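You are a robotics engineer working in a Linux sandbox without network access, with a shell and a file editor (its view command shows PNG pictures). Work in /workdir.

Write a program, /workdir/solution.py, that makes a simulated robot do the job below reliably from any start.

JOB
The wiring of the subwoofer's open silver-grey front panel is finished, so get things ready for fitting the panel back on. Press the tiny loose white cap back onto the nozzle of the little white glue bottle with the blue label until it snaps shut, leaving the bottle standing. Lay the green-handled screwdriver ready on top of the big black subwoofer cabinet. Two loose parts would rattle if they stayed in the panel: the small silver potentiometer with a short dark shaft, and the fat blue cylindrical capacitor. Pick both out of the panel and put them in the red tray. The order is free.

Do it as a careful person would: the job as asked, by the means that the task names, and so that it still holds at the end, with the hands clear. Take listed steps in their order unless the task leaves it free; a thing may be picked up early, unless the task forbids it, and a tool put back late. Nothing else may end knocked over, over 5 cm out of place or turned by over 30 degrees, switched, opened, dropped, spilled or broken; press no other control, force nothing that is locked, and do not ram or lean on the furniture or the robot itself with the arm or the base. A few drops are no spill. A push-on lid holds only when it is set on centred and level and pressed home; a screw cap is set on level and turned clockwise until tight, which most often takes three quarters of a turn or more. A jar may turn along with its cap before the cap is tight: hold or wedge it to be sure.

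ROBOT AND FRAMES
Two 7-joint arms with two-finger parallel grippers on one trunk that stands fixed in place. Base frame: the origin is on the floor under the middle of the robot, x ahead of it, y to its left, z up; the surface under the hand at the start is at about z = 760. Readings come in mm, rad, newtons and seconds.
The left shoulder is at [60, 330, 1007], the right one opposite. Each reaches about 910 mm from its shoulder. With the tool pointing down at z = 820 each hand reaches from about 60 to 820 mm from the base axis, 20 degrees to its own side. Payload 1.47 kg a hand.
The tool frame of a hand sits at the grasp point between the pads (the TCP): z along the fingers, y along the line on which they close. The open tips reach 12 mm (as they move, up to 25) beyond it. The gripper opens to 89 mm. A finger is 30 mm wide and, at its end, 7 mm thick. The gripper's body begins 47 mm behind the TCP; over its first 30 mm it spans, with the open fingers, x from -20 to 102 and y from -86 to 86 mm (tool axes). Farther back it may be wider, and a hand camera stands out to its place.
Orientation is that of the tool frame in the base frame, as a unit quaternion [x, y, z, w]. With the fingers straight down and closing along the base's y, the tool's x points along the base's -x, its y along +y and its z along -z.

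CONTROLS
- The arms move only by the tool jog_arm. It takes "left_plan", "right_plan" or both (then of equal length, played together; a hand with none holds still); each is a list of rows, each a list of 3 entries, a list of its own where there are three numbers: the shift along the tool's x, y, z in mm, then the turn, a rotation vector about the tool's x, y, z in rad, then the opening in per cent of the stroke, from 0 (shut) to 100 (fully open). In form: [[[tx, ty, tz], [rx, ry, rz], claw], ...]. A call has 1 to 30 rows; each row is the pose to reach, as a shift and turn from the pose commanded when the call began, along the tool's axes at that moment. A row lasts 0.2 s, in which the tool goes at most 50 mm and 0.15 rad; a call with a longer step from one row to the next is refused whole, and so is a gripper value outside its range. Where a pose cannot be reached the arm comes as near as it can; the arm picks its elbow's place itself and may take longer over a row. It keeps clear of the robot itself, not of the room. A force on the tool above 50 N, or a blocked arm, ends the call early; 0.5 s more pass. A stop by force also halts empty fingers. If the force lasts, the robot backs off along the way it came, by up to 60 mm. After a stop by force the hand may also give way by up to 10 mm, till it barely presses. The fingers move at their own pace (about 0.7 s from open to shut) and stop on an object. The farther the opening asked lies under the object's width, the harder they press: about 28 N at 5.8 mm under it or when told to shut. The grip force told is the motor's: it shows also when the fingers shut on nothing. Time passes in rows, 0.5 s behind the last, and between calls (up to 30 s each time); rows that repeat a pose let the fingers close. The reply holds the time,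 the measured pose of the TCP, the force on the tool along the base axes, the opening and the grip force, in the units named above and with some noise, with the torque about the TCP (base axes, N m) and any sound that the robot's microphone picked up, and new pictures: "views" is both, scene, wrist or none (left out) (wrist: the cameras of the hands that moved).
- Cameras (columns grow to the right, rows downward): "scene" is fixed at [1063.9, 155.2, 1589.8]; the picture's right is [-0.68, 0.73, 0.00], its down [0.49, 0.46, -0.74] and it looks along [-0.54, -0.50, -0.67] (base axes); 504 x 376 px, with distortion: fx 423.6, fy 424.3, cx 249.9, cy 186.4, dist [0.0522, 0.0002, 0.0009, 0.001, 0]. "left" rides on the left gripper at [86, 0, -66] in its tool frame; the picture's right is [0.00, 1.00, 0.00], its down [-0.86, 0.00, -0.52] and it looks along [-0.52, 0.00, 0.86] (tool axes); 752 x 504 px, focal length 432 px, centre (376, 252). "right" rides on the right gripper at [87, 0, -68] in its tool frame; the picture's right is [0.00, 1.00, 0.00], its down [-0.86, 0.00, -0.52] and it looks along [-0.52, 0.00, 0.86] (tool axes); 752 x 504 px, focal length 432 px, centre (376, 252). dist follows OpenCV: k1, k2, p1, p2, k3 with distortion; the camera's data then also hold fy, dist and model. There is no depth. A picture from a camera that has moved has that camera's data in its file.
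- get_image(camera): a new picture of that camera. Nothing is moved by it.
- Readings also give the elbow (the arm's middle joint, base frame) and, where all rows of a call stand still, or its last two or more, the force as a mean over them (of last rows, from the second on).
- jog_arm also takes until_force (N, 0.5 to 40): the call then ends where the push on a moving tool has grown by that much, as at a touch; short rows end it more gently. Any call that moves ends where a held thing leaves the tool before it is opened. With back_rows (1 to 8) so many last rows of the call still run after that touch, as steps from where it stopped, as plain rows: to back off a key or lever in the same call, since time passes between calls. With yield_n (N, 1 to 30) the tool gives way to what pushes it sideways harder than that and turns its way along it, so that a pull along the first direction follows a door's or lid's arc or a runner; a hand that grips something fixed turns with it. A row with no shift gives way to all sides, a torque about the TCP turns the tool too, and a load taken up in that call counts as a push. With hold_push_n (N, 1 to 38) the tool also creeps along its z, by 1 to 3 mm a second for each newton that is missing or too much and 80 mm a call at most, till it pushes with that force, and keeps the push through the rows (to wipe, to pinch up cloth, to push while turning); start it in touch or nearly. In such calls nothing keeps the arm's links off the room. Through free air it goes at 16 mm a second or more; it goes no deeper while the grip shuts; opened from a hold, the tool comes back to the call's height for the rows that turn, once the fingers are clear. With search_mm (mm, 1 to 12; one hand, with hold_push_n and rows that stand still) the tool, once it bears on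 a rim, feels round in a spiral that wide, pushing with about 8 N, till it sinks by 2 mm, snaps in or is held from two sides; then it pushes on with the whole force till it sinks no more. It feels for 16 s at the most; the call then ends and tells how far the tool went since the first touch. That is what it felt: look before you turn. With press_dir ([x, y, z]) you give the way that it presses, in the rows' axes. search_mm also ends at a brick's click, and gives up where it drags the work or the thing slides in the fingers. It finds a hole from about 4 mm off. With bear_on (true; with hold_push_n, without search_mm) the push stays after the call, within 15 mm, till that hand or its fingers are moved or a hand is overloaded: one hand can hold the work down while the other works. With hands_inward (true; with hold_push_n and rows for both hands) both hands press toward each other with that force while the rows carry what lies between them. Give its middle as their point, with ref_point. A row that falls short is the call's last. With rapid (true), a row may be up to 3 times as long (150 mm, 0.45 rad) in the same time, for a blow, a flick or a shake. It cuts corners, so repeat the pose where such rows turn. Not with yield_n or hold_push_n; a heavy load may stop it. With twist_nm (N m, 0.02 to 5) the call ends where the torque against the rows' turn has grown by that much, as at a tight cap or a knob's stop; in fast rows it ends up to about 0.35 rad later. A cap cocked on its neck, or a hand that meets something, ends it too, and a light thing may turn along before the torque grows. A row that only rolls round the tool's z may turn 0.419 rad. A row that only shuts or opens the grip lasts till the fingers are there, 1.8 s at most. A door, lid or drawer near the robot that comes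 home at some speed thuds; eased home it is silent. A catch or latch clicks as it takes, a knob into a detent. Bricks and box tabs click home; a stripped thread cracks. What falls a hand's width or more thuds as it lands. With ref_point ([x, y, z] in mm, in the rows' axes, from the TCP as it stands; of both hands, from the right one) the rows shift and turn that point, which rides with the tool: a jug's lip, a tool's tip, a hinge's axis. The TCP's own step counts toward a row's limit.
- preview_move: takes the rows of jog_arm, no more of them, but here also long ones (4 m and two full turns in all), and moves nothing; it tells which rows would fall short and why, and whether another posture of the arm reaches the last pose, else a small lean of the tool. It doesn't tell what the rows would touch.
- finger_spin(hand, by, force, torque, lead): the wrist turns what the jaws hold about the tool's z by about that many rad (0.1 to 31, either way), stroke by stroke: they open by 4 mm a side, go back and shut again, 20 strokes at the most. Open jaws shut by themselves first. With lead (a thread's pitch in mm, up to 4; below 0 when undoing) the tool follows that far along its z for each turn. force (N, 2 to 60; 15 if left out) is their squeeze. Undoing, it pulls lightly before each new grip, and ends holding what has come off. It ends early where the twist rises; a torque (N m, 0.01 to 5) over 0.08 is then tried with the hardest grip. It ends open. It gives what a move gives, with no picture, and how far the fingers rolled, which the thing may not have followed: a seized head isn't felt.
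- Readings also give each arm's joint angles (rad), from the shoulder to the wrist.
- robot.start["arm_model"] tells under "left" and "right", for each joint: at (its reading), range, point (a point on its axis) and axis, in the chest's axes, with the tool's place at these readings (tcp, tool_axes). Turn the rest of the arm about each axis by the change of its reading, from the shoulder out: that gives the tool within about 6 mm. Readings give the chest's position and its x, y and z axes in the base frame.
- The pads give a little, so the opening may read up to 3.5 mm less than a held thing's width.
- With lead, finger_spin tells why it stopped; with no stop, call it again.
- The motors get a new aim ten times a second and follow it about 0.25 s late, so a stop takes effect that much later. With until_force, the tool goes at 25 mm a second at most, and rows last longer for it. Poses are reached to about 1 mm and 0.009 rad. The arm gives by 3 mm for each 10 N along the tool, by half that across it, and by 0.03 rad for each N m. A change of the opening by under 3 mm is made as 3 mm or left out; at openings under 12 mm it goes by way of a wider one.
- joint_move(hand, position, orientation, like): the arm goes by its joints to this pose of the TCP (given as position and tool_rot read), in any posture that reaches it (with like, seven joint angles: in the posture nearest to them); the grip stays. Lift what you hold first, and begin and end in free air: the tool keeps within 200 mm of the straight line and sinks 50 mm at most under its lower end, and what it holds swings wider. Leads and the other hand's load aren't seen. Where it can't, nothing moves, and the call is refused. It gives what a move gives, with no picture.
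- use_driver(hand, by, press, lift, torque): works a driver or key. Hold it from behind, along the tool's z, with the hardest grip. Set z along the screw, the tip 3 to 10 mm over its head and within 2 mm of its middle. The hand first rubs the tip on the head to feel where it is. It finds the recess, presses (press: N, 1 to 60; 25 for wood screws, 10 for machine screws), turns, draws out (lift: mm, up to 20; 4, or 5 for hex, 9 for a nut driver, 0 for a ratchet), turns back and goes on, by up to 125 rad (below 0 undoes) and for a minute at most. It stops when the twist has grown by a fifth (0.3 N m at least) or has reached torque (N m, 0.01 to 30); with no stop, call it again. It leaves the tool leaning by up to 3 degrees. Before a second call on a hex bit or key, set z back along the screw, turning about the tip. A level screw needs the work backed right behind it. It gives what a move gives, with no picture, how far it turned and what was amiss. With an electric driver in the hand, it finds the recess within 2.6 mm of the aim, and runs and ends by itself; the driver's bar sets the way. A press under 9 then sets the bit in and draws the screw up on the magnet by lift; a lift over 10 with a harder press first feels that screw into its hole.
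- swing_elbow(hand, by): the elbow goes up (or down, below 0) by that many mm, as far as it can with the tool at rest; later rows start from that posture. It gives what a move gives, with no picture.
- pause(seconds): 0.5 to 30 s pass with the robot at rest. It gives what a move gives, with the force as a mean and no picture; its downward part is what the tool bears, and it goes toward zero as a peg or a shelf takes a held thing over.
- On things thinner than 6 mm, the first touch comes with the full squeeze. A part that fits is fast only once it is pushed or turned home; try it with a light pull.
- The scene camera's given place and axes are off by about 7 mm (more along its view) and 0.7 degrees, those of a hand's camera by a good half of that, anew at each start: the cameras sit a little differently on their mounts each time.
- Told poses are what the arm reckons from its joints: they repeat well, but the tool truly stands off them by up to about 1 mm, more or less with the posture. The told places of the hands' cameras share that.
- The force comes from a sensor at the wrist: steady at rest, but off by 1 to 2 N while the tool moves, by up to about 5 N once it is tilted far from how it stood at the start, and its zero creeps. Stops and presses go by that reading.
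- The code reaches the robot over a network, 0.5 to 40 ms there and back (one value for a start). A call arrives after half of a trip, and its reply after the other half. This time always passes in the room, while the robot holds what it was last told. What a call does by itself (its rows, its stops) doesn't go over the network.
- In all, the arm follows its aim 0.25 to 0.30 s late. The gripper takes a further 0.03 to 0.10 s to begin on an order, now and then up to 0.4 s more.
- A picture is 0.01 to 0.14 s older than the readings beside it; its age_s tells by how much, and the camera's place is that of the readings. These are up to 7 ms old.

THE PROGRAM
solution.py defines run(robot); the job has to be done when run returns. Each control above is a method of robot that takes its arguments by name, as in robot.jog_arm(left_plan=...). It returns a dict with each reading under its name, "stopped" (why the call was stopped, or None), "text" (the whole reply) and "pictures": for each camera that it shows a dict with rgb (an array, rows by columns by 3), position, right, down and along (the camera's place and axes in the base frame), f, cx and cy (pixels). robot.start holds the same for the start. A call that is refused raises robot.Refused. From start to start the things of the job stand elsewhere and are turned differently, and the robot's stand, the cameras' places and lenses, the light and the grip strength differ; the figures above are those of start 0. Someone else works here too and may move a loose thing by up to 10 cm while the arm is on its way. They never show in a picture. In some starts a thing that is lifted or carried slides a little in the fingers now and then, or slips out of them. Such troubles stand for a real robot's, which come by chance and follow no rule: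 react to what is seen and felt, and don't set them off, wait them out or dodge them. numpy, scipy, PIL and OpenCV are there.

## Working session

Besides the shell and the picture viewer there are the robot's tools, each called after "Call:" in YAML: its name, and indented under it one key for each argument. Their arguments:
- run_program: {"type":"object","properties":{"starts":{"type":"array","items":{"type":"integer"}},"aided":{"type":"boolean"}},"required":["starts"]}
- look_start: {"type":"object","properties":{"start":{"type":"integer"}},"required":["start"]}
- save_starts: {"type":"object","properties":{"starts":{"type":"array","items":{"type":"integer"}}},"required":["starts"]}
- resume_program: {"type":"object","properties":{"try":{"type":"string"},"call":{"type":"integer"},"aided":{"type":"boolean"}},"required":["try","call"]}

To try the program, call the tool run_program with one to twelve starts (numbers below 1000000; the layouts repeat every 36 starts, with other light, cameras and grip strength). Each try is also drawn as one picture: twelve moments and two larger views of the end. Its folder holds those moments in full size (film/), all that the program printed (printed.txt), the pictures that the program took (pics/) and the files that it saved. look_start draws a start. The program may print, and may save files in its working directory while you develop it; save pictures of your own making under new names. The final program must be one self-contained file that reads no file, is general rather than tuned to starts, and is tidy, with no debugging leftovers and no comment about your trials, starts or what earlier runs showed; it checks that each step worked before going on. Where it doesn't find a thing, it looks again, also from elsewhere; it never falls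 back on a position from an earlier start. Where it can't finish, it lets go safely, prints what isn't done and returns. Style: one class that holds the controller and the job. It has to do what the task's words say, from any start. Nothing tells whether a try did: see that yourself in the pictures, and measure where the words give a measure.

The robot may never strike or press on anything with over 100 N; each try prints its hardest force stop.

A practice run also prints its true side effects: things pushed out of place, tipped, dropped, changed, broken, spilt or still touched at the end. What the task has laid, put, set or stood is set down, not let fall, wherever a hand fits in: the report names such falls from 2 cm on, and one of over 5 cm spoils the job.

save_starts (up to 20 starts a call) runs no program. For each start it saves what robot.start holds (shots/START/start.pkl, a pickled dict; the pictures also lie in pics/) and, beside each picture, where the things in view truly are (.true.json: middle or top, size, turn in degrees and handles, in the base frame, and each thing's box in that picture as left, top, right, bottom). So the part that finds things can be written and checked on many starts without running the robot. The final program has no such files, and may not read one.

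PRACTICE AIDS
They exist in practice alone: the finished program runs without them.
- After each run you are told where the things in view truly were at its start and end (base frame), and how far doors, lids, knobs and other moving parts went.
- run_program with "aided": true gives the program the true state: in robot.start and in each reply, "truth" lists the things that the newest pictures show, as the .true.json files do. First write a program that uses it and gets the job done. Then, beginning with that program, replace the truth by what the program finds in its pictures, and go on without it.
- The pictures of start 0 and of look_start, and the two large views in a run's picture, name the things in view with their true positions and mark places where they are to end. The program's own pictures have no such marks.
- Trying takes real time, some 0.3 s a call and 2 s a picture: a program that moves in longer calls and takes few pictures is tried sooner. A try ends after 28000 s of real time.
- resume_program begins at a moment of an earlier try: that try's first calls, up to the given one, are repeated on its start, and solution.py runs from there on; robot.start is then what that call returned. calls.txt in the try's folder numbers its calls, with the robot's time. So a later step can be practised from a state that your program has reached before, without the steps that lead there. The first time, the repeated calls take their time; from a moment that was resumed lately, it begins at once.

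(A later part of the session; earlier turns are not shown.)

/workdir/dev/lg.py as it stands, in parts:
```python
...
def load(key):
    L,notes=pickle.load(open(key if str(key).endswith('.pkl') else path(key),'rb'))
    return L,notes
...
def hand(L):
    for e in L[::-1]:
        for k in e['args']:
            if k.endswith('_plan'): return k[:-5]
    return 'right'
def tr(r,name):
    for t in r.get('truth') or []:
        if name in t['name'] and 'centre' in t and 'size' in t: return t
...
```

View /workdir/runs/007_start17/film.png

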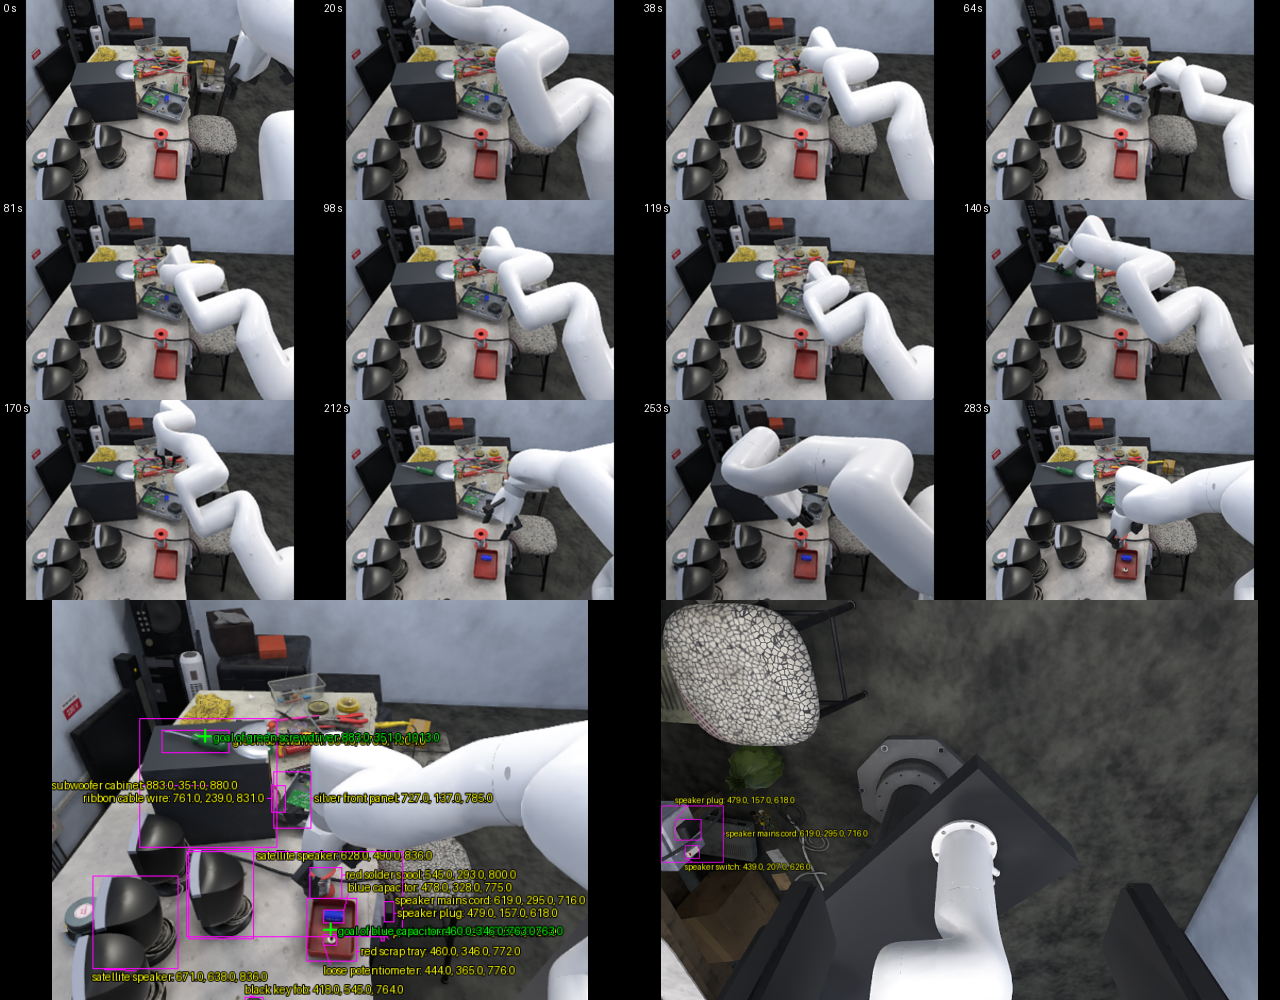

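```bash
cd /workdir/dev; cat > t.py <<'E'
from lg import *
for k in('7:0','7:17'):
    L,_=load(k); h=hand(L)
    for e in L[2::9]: r=e['reply']; print(e['n'],e['stack'][1:3],np.array(r[h+'_elbow']),np.array(r[h+'_joint angles']))
E
python3 t.py
```

```text
2 [] [  -9.1 -325.2 1296. ] [-0.1 -0.4  0.   1.9  0.   1.3 -0. ]
11 ['inspect', 'travel'] [ -36.  -327.  1288.9] [-0.  -0.5 -0.   2.3 -0.   0.8  0. ]
20 ['locate:cap', 'inspect'] [ -27.1 -431.  1273.1] [ 0.5 -0.5 -1.1  2.5  0.1  0.7 -1.4]
29 ['travel', 'move'] [  96.  -330.  1303.1] [-0.6 -0.1  0.4  2.3 -0.4  1.   1.9]
38 ['move', 'follow'] [ 140.9 -366.1 1290.9] [-0.5  0.1  0.2  2.3 -0.1  0.4  0. ]
47 ['unload', 'move'] [ 140.1 -364.9 1292. ] [-0.5  0.1  0.2  2.3 -0.1  0.4  0. ]
56 ['locate:screwdriver', 'inspect'] [  27. -414. 1291.] [ 0.6 -0.3 -1.1  2.4  0.3  0.8 -1.5]
65 ['move', 'follow'] [  75.  -327.9 1303.9] [-0.2 -0.1  0.1  1.9 -0.3  1.3  1.5]
74 ['locate:screwdriver', 'inspect'] [ 238.1 -331.1 1245. ] [-0.1  0.5  0.2  1.1 -0.1  1.1  0.1]
83 ['put_in_tray:capacitor', 'pick:capacitor'] [ 199.  -386.8 1263.9] [-0.5  0.4  0.2  2.   0.5  1.  -2.2]
92 ['put_in_tray:capacitor', 'travel'] [ 131.   -52.  1086.9] [-1.6 -1.2  1.8  1.3  0.7  1.5  1.9]
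101 ['put_in_tray:capacitor', 'locate:capacitor'] [ 130.1 -144.  1229. ] [-1.7 -0.6  2.1  1.6  0.6  1.2 -0.3]
110 ['put_in_tray:potentiometer', 'pick:potentiometer'] [ 162.9 -385.  1280.8] [-0.9  0.3  0.9  2.4 -0.7  0.3  0.7]
119 ['put_in_tray:potentiometer', 'travel'] [ 144.9  -69.2 1123.1] [-1.7 -1.1  1.8  1.2  0.7  1.7  1.9]
128 ['put_in_tray:potentiometer', 'locate:potentiometer'] [  45.8  -48.  1100. ] [-1.3 -1.2  1.7  1.4  0.5  1.4  1.5]
2 [] [  -5.   353.9 1296.1] [ 0.3 -0.4 -0.   1.9 -0.   1.3  0. ]
11 ['inspect', 'travel'] [ 193.9  287.9 1269.1] [ 0.3  0.3  0.1  1.4 -0.   0.9  0. ]
20 ['locate:cap', 'inspect'] [ 250.9  189.  1185.8] [ 0.7  0.7 -0.1  1.  -0.3  0.9  0.7]
29 ['pick:cap', 'move'] [ 274.2  143.9 1097.9] [ 0.8  1.1 -0.4  1.  -0.4  0.7  1.2]
38 ['move', 'follow'] [ 321.1  251.  1126. ] [ 0.3  1.   0.1  1.1 -0.3  0.3  0.1]
47 ['release', 'set_opening'] [ 322.1  253.1 1126.1] [ 0.3  1.   0.2  1.1 -0.2  0.3  0.1]
56 ['locate:screwdriver', 'inspect'] [ 252.   190.  1187.1] [ 0.7  0.7 -0.1  1.2 -0.4  0.7  0.9]
65 ['travel', 'move'] [ 315.   318.1 1160. ] [ 0.1  0.9 -0.   0.7 -0.3  0.9  0.6]
74 ['locate:screwdriver', 'inspect'] [ 201.   354.1 1268. ] [-0.2  0.3  0.2  1.4 -0.1  0.7  0. ]
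83 ['put_in_tray:capacitor', 'pick:capacitor'] [ 328.9  289.9 1129.1] [ 0.1  1.   0.4  1.1 -0.3  1.  -0.3]
92 ['put_in_tray:capacitor', 'travel'] [ 110.9  326.7 1300. ] [-0.5 -0.   0.5  2.5 -0.2  0.5  1. ]
101 ['put_in_tray:capacitor', 'locate:capacitor'] [  92.   300.2 1301. ] [-0.5 -0.1  0.9  2.2 -0.5  1.2  2.2]
110 ['put_in_tray:potentiometer', 'pick:potentiometer'] [ 299.3  313.  1182.8] [-0.1  0.8  0.7  1.6 -1.4  1.1  2. ]
119 ['put_in_tray:potentiometer', 'travel'] [ 217.1  380.1 1255. ] [-0.3  0.4  0.   1.9  0.3  1.4 -2.8]
128 ['put_in_tray:potentiometer', 'locate:potentiometer'] [  68.   312.9 1303.9] [-0.5 -0.2  0.4  2.3  0.1  1.  -0.1]
```

Call:
run_program:
  starts: [1,2,3,4,5,6,8,9,11,12,13,14]
  aided: true

```text
start 1: the program ran to its end; ended at 284 s after 133 calls; force stops 0; side effects: none; picture: runs/008_start1/film.png
truly, at the start (base frame, mm): instant glue bottle middle [793.0, 65.0, 811.0], turned 138.0 degrees; green screwdriver middle [739.0, 39.0, 774.0], turned -45.0 degrees; subwoofer cabinet middle [812.0, 422.0, 880.0], turned -32.0 degrees; loose potentiometer middle [624.0, 234.0, 783.0], turned -45.0 degrees; red scrap tray top [389.0, 417.0, 763.0], turned -45.0 degrees; blue capacitor middle [672.0, 168.0, 784.0], turned 45.0 degrees; red solder spool middle [474.0, 364.0, 800.0], turned 155.0 degrees
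truly, at the end (base frame, mm): instant glue bottle middle [793.0, 64.0, 811.0], turned 138.0 degrees; green screwdriver middle [828.0, 454.0, 1004.0], turned 27.0 degrees; subwoofer cabinet middle [812.0, 422.0, 880.0], turned -32.0 degrees; loose potentiometer middle [373.0, 433.0, 776.0], turned 44.0 degrees; red scrap tray top [389.0, 417.0, 763.0], turned -45.0 degrees; blue capacitor middle [407.0, 397.0, 775.0], turned 135.0 degrees; red solder spool middle [474.0, 364.0, 800.0], turned 155.0 degrees; red scrap tray middle [389.0, 417.0, 772.0], turned -45.0 degrees; satellite speaker middle [557.0, 561.0, 836.0], turned 152.0 degrees; speaker mains cord middle [549.0, 366.0, 716.0]; black key fob middle [347.0, 616.0, 764.0], turned -80.0 degrees; white speaker wire middle [613.0, 550.0, 776.0]; speaker switch middle [368.0, 278.0, 626.0], turned to -11.0 degrees (shut -11.0, open 11.0); silver front panel middle [656.0, 208.0, 785.0], turned -60.0 degrees; speaker plug middle [409.0, 228.0, 618.0], turned -45.0 degrees; white speaker wire middle [693.0, 560.0, 770.0]
truly, parts that move: speaker switch turns from -11 (shut) to 11 (open) degrees: -11 at the start, -11 to -11 on the way, -11 at the end

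start 2: the program ran to its end; ended at 278 s after 124 calls; force stops 0; side effects: none; picture: runs/008_start2/film.png
truly, at the start (base frame, mm): instant glue bottle middle [585.0, -499.0, 811.0], turned -92.0 degrees; green screwdriver middle [500.0, -495.0, 774.0], turned -90.0 degrees; subwoofer cabinet middle [823.0, -276.0, 880.0], turned -78.0 degrees; loose potentiometer middle [556.0, -276.0, 783.0], turned -90.0 degrees; red scrap tray top [520.0, 20.0, 763.0], turned -90.0 degrees; blue capacitor middle [544.0, -357.0, 784.0], turned 0.0 degrees
truly, at the end (base frame, mm): instant glue bottle middle [586.0, -499.0, 811.0], turned -92.0 degrees; green screwdriver middle [842.0, -272.0, 1006.0], turned -3.0 degrees; subwoofer cabinet middle [823.0, -276.0, 880.0], turned -78.0 degrees; loose potentiometer middle [520.0, 46.0, 776.0], turned 180.0 degrees; red scrap tray top [520.0, 20.0, 763.0], turned -90.0 degrees; blue capacitor middle [521.0, -5.0, 775.0], turned -180.0 degrees; red scrap tray middle [520.0, 20.0, 772.0], turned -90.0 degrees; red solder spool middle [542.0, -78.0, 800.0], turned 110.0 degrees; black key fob middle [631.0, 190.0, 764.0], turned -125.0 degrees; black motorbike key middle [550.0, 330.0, 763.0], turned -90.0 degrees; satellite speaker middle [740.0, 2.0, 836.0], turned 107.0 degrees; speaker switch middle [407.0, -64.0, 626.0], turned to -11.0 degrees (shut -11.0, open 11.0); speaker mains cord middle [597.0, -129.0, 716.0]; speaker plug middle [400.0, -128.0, 618.0], turned -90.0 degrees; bunch of keys middle [672.0, 361.0, 766.0], turned -90.0 degrees; white speaker wire middle [773.0, -45.0, 776.0]
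truly, parts that move: speaker switch turns from -11 (shut) to 11 (open) degrees: -11 at the start, -11 to -11 on the way, -11 at the end

start 3: the program ran to its end; ended at 292 s after 140 calls; force stops 0; side effects: none; picture: runs/008_start3/film.png
truly, at the start (base frame, mm): instant glue bottle middle [777.0, 74.0, 811.0], turned -155.0 degrees; green screwdriver middle [739.0, 39.0, 774.0], turned -45.0 degrees; subwoofer cabinet middle [812.0, 422.0, 880.0], turned -33.0 degrees; loose potentiometer middle [624.0, 233.0, 783.0], turned -45.0 degrees; red scrap tray top [389.0, 417.0, 763.0], turned -45.0 degrees; blue capacitor middle [672.0, 168.0, 784.0], turned 45.0 degrees
truly, at the end (base frame, mm): instant glue bottle middle [778.0, 73.0, 811.0], turned -155.0 degrees; green screwdriver middle [828.0, 456.0, 1004.0], turned 28.0 degrees; subwoofer cabinet middle [812.0, 422.0, 880.0], turned -33.0 degrees; loose potentiometer middle [374.0, 432.0, 776.0], turned 38.0 degrees; red scrap tray top [389.0, 417.0, 763.0], turned -45.0 degrees; blue capacitor middle [408.0, 399.0, 775.0], turned -135.0 degrees; red scrap tray middle [389.0, 417.0, 772.0], turned -45.0 degrees; black key fob middle [347.0, 615.0, 764.0], turned -80.0 degrees; red solder spool middle [474.0, 363.0, 800.0], turned 155.0 degrees; satellite speaker middle [557.0, 561.0, 836.0], turned 152.0 degrees; speaker mains cord middle [549.0, 366.0, 716.0]; satellite speaker middle [600.0, 709.0, 836.0], turned 155.0 degrees; speaker switch middle [368.0, 278.0, 626.0], turned to -11.0 degrees (shut -11.0, open 11.0); white speaker wire middle [658.0, 651.0, 767.0]; white speaker wire middle [693.0, 560.0, 770.0]; speaker plug middle [409.0, 228.0, 618.0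], turned -45.0 degrees
truly, parts that move: speaker switch turns from -11 (shut) to 11 (open) degrees: -11 at the start, -11 to -11 on the way, -11 at the end

start 4: the program ran to its end; ended at 255 s after 123 calls; force stops 0; side effects: none; picture: runs/008_start4/film.png
truly, at the start (base frame, mm): instant glue bottle middle [660.0, -511.0, 811.0], turned 104.0 degrees; green screwdriver middle [600.0, -495.0, 774.0], turned -90.0 degrees; subwoofer cabinet middle [923.0, -276.0, 880.0], turned -78.0 degrees; loose potentiometer middle [656.0, -276.0, 783.0], turned -90.0 degrees; red scrap tray top [620.0, 20.0, 763.0], turned -90.0 degrees; blue capacitor middle [644.0, -357.0, 784.0], turned 0.0 degrees
truly, at the end (base frame, mm): instant glue bottle middle [660.0, -511.0, 811.0], turned 104.0 degrees; green screwdriver middle [942.0, -278.0, 1004.0], turned -3.0 degrees; subwoofer cabinet middle [923.0, -276.0, 880.0], turned -78.0 degrees; loose potentiometer middle [619.0, 45.0, 776.0], turned -90.0 degrees; red scrap tray top [620.0, 20.0, 763.0], turned -90.0 degrees; blue capacitor middle [621.0, -8.0, 775.0], turned 1.0 degrees; red scrap tray middle [620.0, 20.0, 772.0], turned -90.0 degrees; red solder spool middle [642.0, -78.0, 800.0], turned 110.0 degrees; black key fob middle [731.0, 189.0, 764.0], turned -125.0 degrees; speaker switch middle [507.0, -64.0, 626.0], turned to -11.0 degrees (shut -11.0, open 11.0); speaker mains cord middle [697.0, -129.0, 716.0]; satellite speaker middle [840.0, 2.0, 836.0], turned 107.0 degrees; black motorbike key middle [650.0, 330.0, 763.0], turned -90.0 degrees; speaker plug middle [500.0, -128.0, 618.0], turned -90.0 degrees; white speaker wire middle [873.0, -45.0, 776.0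]; bunch of keys middle [772.0, 361.0, 766.0], turned -90.0 degrees
truly, parts that move: speaker switch turns from -11 (shut) to 11 (open) degrees: -11 at the start, -11 to -11 on the way, -11 at the end

start 5: the program ran to its end; ended at 291 s after 126 calls; force stops 0; side effects: none; picture: runs/008_start5/film.png
truly, at the start (base frame, mm): instant glue bottle middle [427.0, -474.0, 811.0], turned 54.0 degrees; green screwdriver middle [350.0, -495.0, 774.0], turned -90.0 degrees; subwoofer cabinet middle [673.0, -276.0, 880.0], turned -78.0 degrees; loose potentiometer middle [406.0, -276.0, 783.0], turned -90.0 degrees; red scrap tray top [370.0, 20.0, 763.0], turned -90.0 degrees; blue capacitor middle [394.0, -357.0, 784.0], turned 0.0 degrees; red solder spool middle [392.0, -78.0, 800.0], turned 110.0 degrees; lilac signal wire middle [427.0, -366.0, 796.0]; ribbon cable wire middle [511.0, -275.0, 833.0]; ribbon cable wire middle [507.0, -269.0, 831.0]; lilac signal wire middle [432.0, -367.0, 796.0]; ribbon cable wire middle [510.0, -273.0, 832.0]; ribbon cable wire middle [509.0, -271.0, 831.0]; lilac signal wire middle [436.0, -368.0, 797.0]
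truly, at the end (base frame, mm): instant glue bottle middle [427.0, -475.0, 811.0], turned 54.0 degrees; green screwdriver middle [706.0, -273.0, 1004.0], turned -18.0 degrees; subwoofer cabinet middle [673.0, -276.0, 880.0], turned -78.0 degrees; loose potentiometer middle [370.0, 47.0, 776.0], turned 180.0 degrees; red scrap tray top [370.0, 20.0, 763.0], turned -90.0 degrees; blue capacitor middle [370.0, -4.0, 775.0], turned 0.0 degrees; red scrap tray middle [370.0, 20.0, 772.0], turned -90.0 degrees; red solder spool middle [392.0, -78.0, 800.0], turned 110.0 degrees; black key fob middle [481.0, 190.0, 764.0], turned -125.0 degrees; black motorbike key middle [400.0, 330.0, 763.0], turned -90.0 degrees; satellite speaker middle [590.0, 3.0, 836.0], turned 107.0 degrees; speaker switch middle [257.0, -64.0, 626.0], turned to -11.0 degrees (shut -11.0, open 11.0); speaker mains cord middle [447.0, -129.0, 716.0]; speaker plug middle [250.0, -128.0, 618.0], turned -90.0 degrees; white speaker wire middle [623.0, -45.0, 776.0]; bunch of keys middle [522.0, 361.0, 766.0], turned -90.0 degrees
truly, parts that move: speaker switch turns from -11 (shut) to 11 (open) degrees: -11 at the start, -11 to -11 on the way, -11 at the end

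start 6: the program ran to its end; ended at 288 s after 135 calls; force stops 0; side effects: none; picture: runs/008_start6/film.png
truly, at the start (base frame, mm): instant glue bottle middle [797.0, 87.0, 811.0], turned 130.0 degrees; green screwdriver middle [739.0, 39.0, 774.0], turned -45.0 degrees; subwoofer cabinet middle [812.0, 422.0, 880.0], turned -32.0 degrees; loose potentiometer middle [624.0, 234.0, 783.0], turned -45.0 degrees; red scrap tray top [389.0, 417.0, 763.0], turned -45.0 degrees; blue capacitor middle [672.0, 168.0, 784.0], turned 45.0 degrees
truly, at the end (base frame, mm): instant glue bottle middle [798.0, 86.0, 811.0], turned 131.0 degrees; green screwdriver middle [830.0, 457.0, 1004.0], turned 13.0 degrees; subwoofer cabinet middle [812.0, 422.0, 880.0], turned -32.0 degrees; loose potentiometer middle [371.0, 435.0, 776.0], turned -135.0 degrees; red scrap tray top [389.0, 417.0, 763.0], turned -45.0 degrees; blue capacitor middle [405.0, 395.0, 775.0], turned 134.0 degrees; red scrap tray middle [389.0, 417.0, 772.0], turned -45.0 degrees; black key fob middle [347.0, 616.0, 764.0], turned -80.0 degrees; red solder spool middle [476.0, 363.0, 800.0], turned 156.0 degrees; satellite speaker middle [557.0, 561.0, 836.0], turned 152.0 degrees; speaker mains cord middle [549.0, 366.0, 716.0]; satellite speaker middle [600.0, 709.0, 836.0], turned 155.0 degrees; speaker switch middle [368.0, 278.0, 626.0], turned to -11.0 degrees (shut -11.0, open 11.0); white speaker wire middle [657.0, 651.0, 767.0]; white speaker wire middle [693.0, 560.0, 770.0]; speaker plug middle [409.0, 228.0, 618.0], turned -45.0 degrees
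truly, parts that move: speaker switch turns from -11 (shut) to 11 (open) degrees: -11 at the start, -11 to -11 on the way, -11 at the end

start 8: the program ran to its end; ended at 277 s after 131 calls; force stops 0; side effects: none; picture: runs/008_start8/film.png
truly, at the start (base frame, mm): instant glue bottle middle [798.0, 89.0, 811.0], turned -163.0 degrees; green screwdriver middle [739.0, 39.0, 774.0], turned -45.0 degrees; subwoofer cabinet middle [812.0, 422.0, 880.0], turned -32.0 degrees; loose potentiometer middle [624.0, 234.0, 783.0], turned -45.0 degrees; red scrap tray top [389.0, 417.0, 763.0], turned -45.0 degrees; blue capacitor middle [672.0, 168.0, 784.0], turned 45.0 degrees
truly, at the end (base frame, mm): green screwdriver middle [832.0, 447.0, 1004.0], turned 13.0 degrees; subwoofer cabinet middle [812.0, 422.0, 880.0], turned -32.0 degrees; loose potentiometer middle [373.0, 433.0, 776.0], turned 45.0 degrees; red scrap tray top [389.0, 417.0, 763.0], turned -45.0 degrees; blue capacitor middle [406.0, 400.0, 775.0], turned -135.0 degrees; red solder spool middle [474.0, 364.0, 800.0], turned 155.0 degrees; red scrap tray middle [389.0, 417.0, 772.0], turned -45.0 degrees; satellite speaker middle [557.0, 561.0, 836.0], turned 152.0 degrees; speaker mains cord middle [549.0, 366.0, 716.0]; white speaker wire middle [613.0, 550.0, 776.0]; speaker switch middle [368.0, 278.0, 626.0], turned to -11.0 degrees (shut -11.0, open 11.0); speaker plug middle [409.0, 228.0, 618.0], turned -45.0 degrees; white speaker wire middle [693.0, 560.0, 770.0]; silver front panel middle [656.0, 208.0, 785.0], turned -60.0 degrees; satellite speaker middle [600.0, 709.0, 836.0], turned 155.0 degrees; satellite speaker middle [719.0, 606.0, 836.0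], turned 145.0 degrees
truly, parts that move: speaker switch turns from -11 (shut) to 11 (open) degrees: -11 at the start, -11 to -11 on the way, -11 at the end

start 9: the program ran to its end; ended at 292 s after 136 calls; force stops 0; side effects: none; picture: runs/008_start9/film.png
truly, at the start (base frame, mm): instant glue bottle middle [776.0, 77.0, 811.0], turned 23.0 degrees; green screwdriver middle [739.0, 39.0, 774.0], turned -45.0 degrees; subwoofer cabinet middle [812.0, 422.0, 880.0], turned -32.0 degrees; loose potentiometer middle [624.0, 234.0, 783.0], turned -45.0 degrees; red scrap tray top [389.0, 417.0, 763.0], turned -45.0 degrees; blue capacitor middle [672.0, 168.0, 784.0], turned 45.0 degrees
truly, at the end (base frame, mm): instant glue bottle middle [776.0, 77.0, 811.0], turned 23.0 degrees; green screwdriver middle [827.0, 457.0, 1004.0], turned 28.0 degrees; subwoofer cabinet middle [812.0, 422.0, 880.0], turned -32.0 degrees; loose potentiometer middle [378.0, 434.0, 776.0], turned 63.0 degrees; red scrap tray top [389.0, 417.0, 763.0], turned -45.0 degrees; blue capacitor middle [407.0, 398.0, 775.0], turned 134.0 degrees; red scrap tray middle [389.0, 417.0, 772.0], turned -45.0 degrees; black key fob middle [347.0, 616.0, 764.0], turned -80.0 degrees; red solder spool middle [474.0, 363.0, 800.0], turned 155.0 degrees; satellite speaker middle [557.0, 561.0, 836.0], turned 152.0 degrees; black motorbike key middle [191.0, 658.0, 763.0], turned -45.0 degrees; speaker mains cord middle [549.0, 366.0, 716.0]; bunch of keys middle [255.0, 766.0, 766.0], turned -45.0 degrees; black phone middle [353.0, 776.0, 764.0], turned 35.0 degrees; satellite speaker middle [508.0, 771.0, 836.0], turned 162.0 degrees; satellite speaker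 middle [600.0, 709.0, 836.0], turned 155.0 degrees
truly, parts that move: speaker switch turns from -11 (shut) to 11 (open) degrees: -11 at the start, -11 to -11 on the way, -11 at the end

start 11: the program ran to its end; ended at 287 s after 130 calls; force stops 0; side effects: none; picture: runs/008_start11/film.png
truly, at the start (base frame, mm): instant glue bottle middle [599.0, -552.0, 811.0], turned -135.0 degrees; green screwdriver middle [550.0, -545.0, 774.0], turned -90.0 degrees; subwoofer cabinet middle [873.0, -326.0, 880.0], turned -78.0 degrees; loose potentiometer middle [606.0, -326.0, 783.0], turned -90.0 degrees; red scrap tray top [570.0, -30.0, 763.0], turned -90.0 degrees; blue capacitor middle [594.0, -407.0, 784.0], turned 0.0 degrees
truly, at the end (base frame, mm): instant glue bottle middle [601.0, -553.0, 811.0], turned -135.0 degrees; green screwdriver middle [894.0, -315.0, 1004.0], turned -3.0 degrees; subwoofer cabinet middle [873.0, -326.0, 880.0], turned -78.0 degrees; loose potentiometer middle [568.0, -4.0, 776.0], turned -178.0 degrees; red scrap tray top [570.0, -30.0, 763.0], turned -90.0 degrees; blue capacitor middle [570.0, -54.0, 775.0], turned -180.0 degrees; red scrap tray middle [570.0, -30.0, 772.0], turned -90.0 degrees; red solder spool middle [592.0, -128.0, 800.0], turned 110.0 degrees; black key fob middle [681.0, 139.0, 764.0], turned -125.0 degrees; black motorbike key middle [600.0, 280.0, 763.0], turned -90.0 degrees; satellite speaker middle [790.0, -48.0, 836.0], turned 107.0 degrees; speaker switch middle [457.0, -114.0, 626.0], turned to -11.0 degrees (shut -11.0, open 11.0); speaker mains cord middle [647.0, -179.0, 716.0]; bunch of keys middle [722.0, 311.0, 766.0], turned -90.0 degrees;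 speaker plug middle [450.0, -178.0, 618.0], turned -90.0 degrees; white speaker wire middle [823.0, -95.0, 776.0]
truly, parts that move: speaker switch turns from -11 (shut) to 11 (open) degrees: -11 at the start, -11 to -11 on the way, -11 at the end

start 12: the program ran to its end; ended at 305 s after 141 calls; force stops 0; side effects: none; picture: runs/008_start12/film.png
truly, at the start (base frame, mm): instant glue bottle middle [755.0, 102.0, 811.0], turned 168.0 degrees; green screwdriver middle [739.0, 39.0, 774.0], turned -45.0 degrees; subwoofer cabinet middle [812.0, 422.0, 880.0], turned -32.0 degrees; loose potentiometer middle [624.0, 234.0, 783.0], turned -45.0 degrees; red scrap tray top [389.0, 417.0, 763.0], turned -45.0 degrees; blue capacitor middle [672.0, 168.0, 784.0], turned 45.0 degrees
truly, at the end (base frame, mm): instant glue bottle middle [755.0, 103.0, 811.0], turned 167.0 degrees; green screwdriver middle [828.0, 457.0, 1004.0], turned 28.0 degrees; subwoofer cabinet middle [812.0, 422.0, 880.0], turned -32.0 degrees; loose potentiometer middle [369.0, 439.0, 776.0], turned -144.0 degrees; red scrap tray top [389.0, 417.0, 763.0], turned -45.0 degrees; blue capacitor middle [407.0, 400.0, 775.0], turned 134.0 degrees; red solder spool middle [475.0, 363.0, 800.0], turned 157.0 degrees; red scrap tray middle [389.0, 417.0, 772.0], turned -45.0 degrees; speaker mains cord middle [549.0, 366.0, 716.0]; ribbon cable wire middle [690.0, 310.0, 831.0]; satellite speaker middle [557.0, 561.0, 836.0], turned 152.0 degrees; speaker switch middle [368.0, 278.0, 626.0], turned to -11.0 degrees (shut -11.0, open 11.0); silver front panel middle [656.0, 208.0, 785.0], turned -60.0 degrees; speaker plug middle [409.0, 228.0, 618.0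], turned -45.0 degrees; lilac wire middle [693.0, 222.0, 792.0]; white speaker wire middle [613.0, 550.0, 776.0]
truly, parts that move: speaker switch turns from -11 (shut) to 11 (open) degrees: -11 at the start, -11 to -11 on the way, -11 at the end

start 13: the program ran to its end; ended at 276 s after 135 calls; force stops 0; side effects: none; picture: runs/008_start13/film.png
truly, at the start (base frame, mm): instant glue bottle middle [826.0, 46.0, 811.0], turned -112.0 degrees; green screwdriver middle [774.0, 4.0, 774.0], turned -45.0 degrees; subwoofer cabinet middle [848.0, 387.0, 880.0], turned -32.0 degrees; loose potentiometer middle [659.0, 198.0, 783.0], turned -45.0 degrees; red scrap tray top [424.0, 382.0, 763.0], turned -45.0 degrees; blue capacitor middle [708.0, 133.0, 784.0], turned 45.0 degrees
truly, at the end (base frame, mm): instant glue bottle middle [828.0, 46.0, 811.0], turned -112.0 degrees; green screwdriver middle [870.0, 412.0, 1004.0], turned 27.0 degrees; subwoofer cabinet middle [848.0, 387.0, 880.0], turned -32.0 degrees; loose potentiometer middle [406.0, 400.0, 776.0], turned -136.0 degrees; red scrap tray top [424.0, 382.0, 763.0], turned -45.0 degrees; blue capacitor middle [443.0, 362.0, 775.0], turned 135.0 degrees; red solder spool middle [509.0, 328.0, 800.0], turned 155.0 degrees; red scrap tray middle [424.0, 382.0, 772.0], turned -45.0 degrees; satellite speaker middle [592.0, 526.0, 836.0], turned 152.0 degrees; speaker mains cord middle [584.0, 331.0, 716.0]; black key fob middle [382.0, 580.0, 764.0], turned -80.0 degrees; white speaker wire middle [649.0, 515.0, 776.0]; ribbon cable wire middle [725.0, 274.0, 831.0]; ribbon cable wire middle [728.0, 275.0, 831.0]; ribbon cable wire middle [730.0, 274.0,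 832.0]; ribbon cable wire middle [733.0, 274.0, 833.0]
truly, parts that move: speaker switch turns from -11 (shut) to 11 (open) degrees: -11 at the start, -11 to -11 on the way, -11 at the end

start 14: the program ran to its end; ended at 303 s after 138 calls; force stops 0; side effects: none; picture: runs/008_start14/film.png
truly, at the start (base frame, mm): instant glue bottle middle [783.0, 66.0, 811.0], turned -49.0 degrees; green screwdriver middle [739.0, 39.0, 774.0], turned -45.0 degrees; subwoofer cabinet middle [812.0, 422.0, 880.0], turned -33.0 degrees; loose potentiometer middle [624.0, 233.0, 783.0], turned -45.0 degrees; red scrap tray top [389.0, 417.0, 763.0], turned -45.0 degrees; blue capacitor middle [672.0, 168.0, 784.0], turned 45.0 degrees
truly, at the end (base frame, mm): instant glue bottle middle [783.0, 67.0, 811.0], turned -49.0 degrees; green screwdriver middle [833.0, 447.0, 1004.0], turned 27.0 degrees; subwoofer cabinet middle [812.0, 422.0, 880.0], turned -33.0 degrees; loose potentiometer middle [372.0, 434.0, 776.0], turned -131.0 degrees; red scrap tray top [389.0, 417.0, 763.0], turned -45.0 degrees; blue capacitor middle [405.0, 402.0, 775.0], turned -136.0 degrees; black key fob middle [347.0, 615.0, 764.0], turned -80.0 degrees; red scrap tray middle [389.0, 417.0, 772.0], turned -45.0 degrees; black motorbike key middle [191.0, 658.0, 763.0], turned -45.0 degrees; satellite speaker middle [557.0, 561.0, 836.0], turned 152.0 degrees; red solder spool middle [474.0, 363.0, 800.0], turned 155.0 degrees; bunch of keys middle [255.0, 766.0, 766.0], turned -45.0 degrees; black phone middle [353.0, 776.0, 764.0], turned 35.0 degrees; satellite speaker middle [508.0, 770.0, 836.0], turned 161.0 degrees; satellite speaker middle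 [600.0, 709.0, 836.0], turned 155.0 degrees; speaker mains cord middle [549.0, 366.0, 716.0]
truly, parts that move: speaker switch turns from -11 (shut) to 11 (open) degrees: -11 at the start, -11 to -11 on the way, -11 at the end
```

```bash
cd /workdir/dev; grep . ../runs/008_start*/printed.txt; cat > ana.py <<'E'
from lg import *
from scipy.spatial.transform import Rotation as Rot
N={'cap':'glue cap','bot':'glue bottle','sd':'green screwdriver','pot':'potentiometer','C':'blue capacitor','tray':'scrap tray','spool':'red solder spool','panel':'front panel','bp':'black test probe','rp':'red test probe'}
H={'cap':'cap_bottle','sd':'lay_screwdriver','pot':'put_in_tray:potentiometer','C':'put_in_tray:capacitor'}
def ana(f):
    L,_=load(f); h=hand(L); out=[]; last={}; inh={}
    touches=0; Fm=0
    for i,e in enumerate(L):
        r=e['reply']
        if h+'_position' not in r: continue
        F=np.array(r[h+'_wrist_force']); w=r[h+'_width']
        if np.linalg.norm(F)>Fm: Fm=np.linalg.norm(F); Fi=i
        if r.get('heard'): out.append('%s@%d(%.0fN)'%(r['heard'],i,F[2]))
        if r['stopped']:
            if 'as was asked' not in r['stopped']: out.append('STOP@%d %s'%(i,r['stopped'][-50:]))
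            elif any('pick' in s for s in e['stack']): out.append('picktouch@%d'%i)
            elif 'cap_bottle' in e['stack']: touches+=1
        for k,n in N.items():
            t=tr(r,n)
            held=k in H and H[k] in e['stack'] and r[h+'_gripper_force']>10 and w>3
            if not held: inh.pop(k,None)
            if held: last.pop(k,None)
            if not t: continue
            c=np.array(t['centre'])
            if held:
                g=np.r_[Rot.from_quat(r[h+'_tool_rot']).inv().apply(c-r[h+'_position']),t['tilt']]
                if k in inh and (np.linalg.norm((g-inh[k])[:3])>2 or abs(g[3]-inh[k][3])>3): out.append('%s slid@%d %s'%(k,i,g-inh[k])); inh[k]=g
                inh.setdefault(k,g)
            else:
                if k in last and np.linalg.norm(c-last[k])>2.5: out.append('%s moved@%d %s'%(k,i,c-last[k])); last[k]=c
                last.setdefault(k,c)
    ok=[np.linalg.norm(last['cap']-last['bot']-[0,0,47])<1.8 and last['cap'][2]<858.5 if 'cap' in last else 0,'sd' in last and last['sd'][2]>1000]+[k in last and np.linalg.norm(last[k]-last['tray'])<45 for k in('C','pot')] if last else []
    print(f.split('/')[-2],h[0],''.join('+' if o else '-' for o in ok),'touch',touches,'F%.0f@%d'%(Fm,Fi),'; '.join(out))
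for run in sys.argv[1:]:
    for f in sorted(glob.glob('/workdir/runs/%03d_*/log.pkl'%int(run)),key=lambda f:int(f.split('start')[1].split('/')[0])): ana(f)
E
python3 ana.py 7 8
```

```text
007_start0 r ++++ touch 1 F15@41 snap@41(15N)
007_start17 l ++++ touch 1 F7@40 snap@40(7N); sd slid@64 [-4.7  0.6  4.1  1. ]
008_start1 l ++++ touch 1 F9@42 snap@42(9N)
008_start2 r ++++ touch 1 F7@38 snap@38(7N); sd slid@59 [-1.2 -0.4  3.4  3. ]; sd slid@60 [-1.8  0.7  5.5  1. ]; sd slid@63 [-2.1  0.2  3.5 -2. ]
008_start3 l ++++ touch 1 F16@46 snap@46(16N); sd slid@74 [-3.8 -0.3  4.1  0. ]; C slid@102 [-0.7  0.5  1.6  5. ]; pot slid@125 [-1.  -0.1 10.3 -4. ]
008_start4 r ++++ touch 1 F6@38 snap@38(6N); sd slid@59 [-2.5 -0.5  3.8  0. ]; pot moved@78 [ 0. -3.  6.]; C moved@78 [ 0. -2. -2.]; panel moved@78 [ 0. -3.  2.]; pot moved@80 [ 0.  3. -6.]; panel moved@80 [ 0.  3. -2.]; pot slid@109 [ 0.6 -0.2  2.1 -4. ]
008_start5 r ++++ touch 1 F11@39 snap@39(11N)
008_start6 l ++++ touch 1 F14@44 snap@44(14N)
008_start8 l ++++ touch 1 F8@41 snap@41(8N); bot moved@46 [ 2. -2.  0.]; pot slid@123 [ 0.3  0.9  2.4 -2. ]
008_start9 l ++++ touch 1 F12@44 snap@44(12N)
008_start11 r -+++ touch 1 F13@41 snap@41(13N); sd slid@66 [ 0.9 -1.8  1.2  0. ]; C slid@89 [-1.7  1.1 -0.2  1. ]; pot slid@116 [-0.9  2.5  0.6  1. ]
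008_start12 l ++++ touch 1 F18@46 snap@46(17N); sd slid@75 [-1.8 -0.3  2.3  0. ]; C slid@99 [-0.1 -0.3  1.5  4. ]; pot slid@124 [ 0.6  0.9 12.2 -1. ]
008_start13 l -+++ touch 1 F13@44 snap@44(13N); sd slid@70 [-1.8  0.4  4.   1. ]
008_start14 l ++++ touch 1 F14@45 snap@45(14N); pot moved@93 [ 2. -2.  7.]; C moved@93 [ 3. -2. -2.]; panel moved@93 [ 2. -2.  2.]; pot moved@95 [-2.  2. -7.]; panel moved@95 [-2.  2. -2.]; C slid@97 [-1.  -0.1  1.9 -2. ]
```

```bash
cd /workdir/dev; python3 lg.py 8:8 35 48 'glue bottle' | cut -c1-150; python3 lg.py 8:13 36 52 'glue bottle'| cut -c1-150; python3 lg.py 8:4 76 80 'blue cap'| cut -c1-150;  python3 lg.py 8:12 120 134 'potent'| cut -c1-170
```

```text
35 81 cap_bottle [794.1  93.4 882.7] [ 0.5  1.3 -2. ] 9.5 stopped in row 14 (left hand): the force  P (array([799.,  88., 811.]), -163.0, 0)
36 82 cap_bottle [794.4  93.6 882.6] [0.3 1.4 0.1] 9.5    (array([799.,  89., 811.]), -163.0, 0)
37 84 cap_bottle [794.1  93.6 882.5] [0.1 1.4 1.9] 9.5    (array([799.,  88., 811.]), -163.0, 0)
38 85 cap_bottle [794.5  93.6 882.5] [-0.2  1.5  3.7] 9.5    (array([799.,  88., 811.]), -163.0, 0)
39 86 cap_bottle [795.1  93.2 882.4] [-0.5  1.5  5.4] 9.5    (array([799.,  88., 811.]), -163.0, 1)
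40 88 cap_bottle [793.8  93.6 881.9] [-0.3  1.5  6.9] 9.5    (array([799.,  89., 811.]), -163.0, 0)
41 89 cap_bottle [794.7  93.3 881.3] [-1.1  1.6  7.8] 9.5  snap  (array([799.,  88., 811.]), -163.0, 1)
42 90 cap_bottle/unload [794.2  93.5 881.2] [-0.6  2.   5.4] 9.5    (array([799.,  88., 811.]), -163.0, 0)
43 92 cap_bottle/unload [794.2  93.7 881.2] [-0.3  1.7  3.5] 9.5    (array([799.,  88., 811.]), -163.0, 0)
44 93 cap_bottle/unload [794.3  93.2 881.2] [0.6 1.7 2. ] 9.5    (array([799.,  88., 811.]), -163.0, 0)
45 94 cap_bottle/unload [794.7  93.5 881.2] [0.1 1.8 0.4] 9.5    (array([800.,  88., 811.]), -163.0, 0)
46 96 cap_bottle/unload [794.4  92.6 881.4] [0.6 1.5 0.1] 9.5    (array([800.,  87., 811.]), -163.0, 0)
47 97 cap_bottle/unload [794.6  93.5 881.4] [0.7 1.3 0. ] 9.5    (array([800.,  88., 811.]), -163.0, 1)
48 98 cap_bottle/unload [794.4  93.5 881.4] [ 0.9  1.2 -0.9] 9.5    (array([800.,  88., 811.]), -163.0, 1)
36 80 cap_bottle [824.7  46.8 882.2] [ 0.3 -1.1  0.7] 9.7 stopped in row 17 (left hand): the force  P (array([827.,  46., 811.]), -112.0, 0)
37 81 cap_bottle [824.8  46.7 882.2] [ 0.1 -0.8  2.5] 9.7    (array([827.,  46., 811.]), -112.0, 0)
38 82 cap_bottle [825.1  46.3 882.1] [-0.2 -0.4  4.4] 9.7    (array([827.,  46., 811.]), -112.0, 0)
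39 84 cap_bottle [824.8  46.6 882.1] [ 0.3 -0.8  5.8] 9.7    (array([827.,  46., 811.]), -112.0, 0)
40 85 cap_bottle [824.8  46.6 882. ] [-0.  -0.8  7.4] 9.7    (array([827.,  46., 811.]), -112.0, 0)
41 86 cap_bottle [825.   46.7 882. ] [-0.7 -0.6  9.1] 9.7    (array([827.,  46., 811.]), -112.0, 0)
42 87 cap_bottle [825.6  46.7 881.9] [-0.7 -0.7 10.7] 9.7    (array([827.,  46., 811.]), -112.0, 0)
43 89 cap_bottle [824.7  46.7 881.8] [-0.4 -0.3 12.1] 9.7    (array([827.,  46., 811.]), -112.0, 0)
44 90 cap_bottle [825.   46.6 881. ] [-1.  -0.1 13.1] 9.7  snap  (array([827.,  46., 811.]), -112.0, 0)
45 91 cap_bottle/unload [824.5  46.9 880.9] [-0.2 -0.5 10.4] 9.7    (array([827.,  46., 811.]), -112.0, 0)
46 93 cap_bottle/unload [824.6  47.  880.9] [-0.5 -0.8  8.2] 9.7    (array([827.,  46., 811.]), -112.0, 0)
47 94 cap_bottle/unload [824.6  47.  881. ] [ 0.6 -1.4  6.2] 9.7    (array([827.,  46., 811.]), -112.0, 0)
48 95 cap_bottle/unload [824.9  46.8 881. ] [-0.5 -0.4  5.2] 9.7    (array([827.,  46., 811.]), -112.0, 0)
49 97 cap_bottle/unload [824.2  47.  880.8] [ 0.1 -0.6  4.5] 9.7    (array([827.,  46., 811.]), -112.0, 0)
50 98 cap_bottle/unload [824.4  46.8 880.9] [-0.  -0.7  3.2] 9.7    (array([827.,  46., 811.]), -112.0, 0)
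51 99 cap_bottle/unload [825.4  46.7 881. ] [-0.3 -0.8  3.1] 9.7    (array([827.,  46., 811.]), -112.0, 1)
52 101 cap_bottle/unload [824.9  46.5 881. ] [ 0.3 -0.7  2.3] 9.7    (array([828.,  45., 811.]), -112.0, 0)
76 159 pick:capacitor/travel [ 643.5 -359.3  841.8] [ 0.3  0.1 -0.1] 31.9   P (array([ 644., -357.,  784.]), 0.0, 90)
77 161 put_in_tray:ca/pick:capacitor [ 644.5 -359.6  830. ] [ 0.3  0.2 -0.1] 31.9    (array([ 644., -357.,  784.]), 0.0, 90)
78 164 put_in_tray:ca/pick:capacitor [ 643.7 -359.4  806.5] [0.2 0.  0.3] 31.9    (array([ 644., -359.,  782.]), 26.0, 84)
79 166 pick:capacitor/set_opening [ 643.7 -359.4  806.7] [ 0.1 -0.   0.3] 20.8    (array([ 644., -359.,  782.]), 24.0, 84)
80 168 put_in_tray:ca/pick:capacitor [ 644.2 -359.5  846.6] [ 0.2  0.  -0.1] 20.8   P (array([ 644., -359.,  822.]), 25.0, 84)
120 260 pick:potentiom/travel [625.3 233.7 836.2] [-0.1  0.2  0.2] 26.9   P (array([624., 234., 783.]), -45.0, 5)
121 261 put_in_tray:po/pick:potentiom [624.4 234.3 824.1] [-0.3  0.2  0.3] 26.9    (array([624., 234., 783.]), -45.0, 5)
122 264 put_in_tray:po/pick:potentiom [624.5 234.3 800.5] [-0.3  0.3  0.4] 26.9    (array([624., 234., 783.]), -45.0, 5)
123 266 pick:potentiom/set_opening [624.5 234.3 800.5] [-0.3  0.3  0.5] 15.4    (array([624., 234., 783.]), -45.0, 5)
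124 268 put_in_tray:po/pick:potentiom [624.1 234.4 840.4] [-0.3  0.3  0.2] 6.1   P (array([621., 233., 811.]), -55.0, 4)
125 271 put_in_tray:po/travel [ 623.7  234.7 1060.3] [-0.2  0.1 -0.2] 6.1    (array([ 621.,  233., 1031.]), -54.0, 3)
126 277 put_in_tray:po/travel [ 442.6  378.  1060.3] [-0.1  0.5  0.1] 6.1    (array([ 445.,  381., 1031.]), 139.0, 2)
127 280 put_in_tray:po/travel [ 370.6  435.6 1061. ] [-0.2  0.1  0.3] 6.1    (array([ 369.,  438., 1031.]), -144.0, 1)
128 283 put_in_tray:po/travel [370.2 435.2 902.1] [-0.2  0.3  0.2] 6.1   P (array([368., 438., 872.]), -144.0, 1)
129 284 put_in_tray:po/travel [370.  435.  911.4] [-0.4  0.2  0.5] 6.1    (array([368., 438., 881.]), -144.0, 1)
130 285 put_in_tray:po/travel [370.5 436.5 910.8] [-0.1  0.1  0.2] 6.1    (array([368., 439., 881.]), -144.0, 1)
131 287 put_in_tray:po/travel [369.9 434.2 832.1] [-0.1  0.3  0.1] 6.1    (array([368., 437., 802.]), -144.0, 1)
132 290 put_in_tray:po/set_down [371.  436.6 805.9] [-0.3  0.6  1.4] 6.1    (array([369., 439., 776.]), -144.0, 1)
133 291 put_in_tray:po/set_down [370.9 436.5 805.9] [-0.3 -0.2  0.7] 6.1 stopped in row 3 (left hand): the force    (array([369., 439., 776.]), -144.0, 1)
134 292 put_in_tray:po/set_down [371.  436.6 805.9] [-0.3  0.1  0.5] 6.1    (array([369., 439., 776.]), -144.0, 1)
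```

```bash
cd /workdir/dev; cat > t.py <<'E'
from lg import *
from scipy.spatial.transform import Rotation as Rot
np.set_printoptions(precision=2)
for k in('8:5',):
    L,_=load(k); h=hand(L); p=None
    for e in L[2:46]:
        r=e['reply']; m=np.array(r[h+'_position']); M=Rot.from_quat(r[h+'_tool_rot'])
        if p is None or r['stopped'] or e['n']==21: p,R=m,M; 
        else:
            row=e['args'][h+'_plan'][-1]; d=R.apply(row[0]); p=p+d; R=R*Rot.from_rotvec(row[1])
            if e['n']>20: print(e['n'],d.round(1),m-p,(M*R.inv()).as_rotvec()*1000)
E
python3 t.py
```

```text
22 [ 45.1 -25.7   0.8] [-0.25 -0.84  0.25] [-0.85 -0.47 -6.03]
23 [  9.9  68.7 -19.8] [ 0.18 -0.86  0.54] [-5.37  4.13  1.53]
24 [ 0.3  2.2 -1. ] [-0.15 -0.2   0.63] [3.13 0.79 2.68]
25 [  0.4  -0.9 -86. ] [-0.05 -0.66  0.62] [ 0.28 -3.06  2.24]
26 [ -0.2   0.7 -11. ] [ 0.35 -0.29  0.51] [-0.94  0.6   2.78]
27 [ -0.4  -0.3 -23.9] [ 0.01 -0.44  0.41] [-2.15  4.25  3.32]
28 [0. 0. 0.] [ 0.21 -0.44  0.81] [-5.58 -3.99  2.82]
29 [ 0.2 -0.2 40. ] [ 0.15 -0.32  0.71] [-6.77 -0.36  3.33]
30 [ 0.  -0.5 80.7] [ 0.12 -0.37  0.51] [-4.81 -0.92  3.52]
31 [118.2  17.7   0.2] [-0.4  -0.15  0.43] [-4.03  1.18 -2.11]
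32 [ 0.5  0.2 -0.1] [ 0.05 -1.04  0.43] [-3.29  2.74  1.17]
33 [ -2.8 -19.9  -8.1] [-0.66 -0.8   0.61] [ 3.18  2.15 -2.37]
34 [ 0.7 -0.3 -8.1] [-0.18 -1.    0.7 ] [-0.59  2.97  2.62]
35 [-0.5  0.2 -0.1] [-0.59 -0.73  0.81] [ 4.44  1.08 -0.54]
37 [-0. -0. -2.] [0.7 0.  2. ] [-1.34 -0.38  0.39]
38 [-0.7  0.  -2. ] [ 1.7 -0.4  4. ] [-4.28 -3.47  1.17]
39 [-1.   0.4 -2. ] [ 2.11 -0.71  4.89] [-4.67 -6.85  1.16]
40 [ 0. -0.  3.] [ 1.29 -0.3   1.89] [ -2.34 -10.4    1.1 ]
41 [ 0.8 -0.4  1.1] [ 0.18 -0.2   0.81] [-3.84 -3.04  2.55]
42 [ 1.1 -0.1  0.8] [ 0.07 -0.69  0.08] [3.02 0.73 3.32]
43 [0. 0. 0.] [ 0.27 -0.69  0.08] [ 1.37 -4.02  1.72]
44 [ 0.2  0.1 40. ] [ 0.21  0.06 -0.22] [ 1.33 -4.39  1.72]
45 [-31.3 -26.3  11.8] [-0.4  -0.45 -0.04] [-3.22 -5.79  2.23]
```

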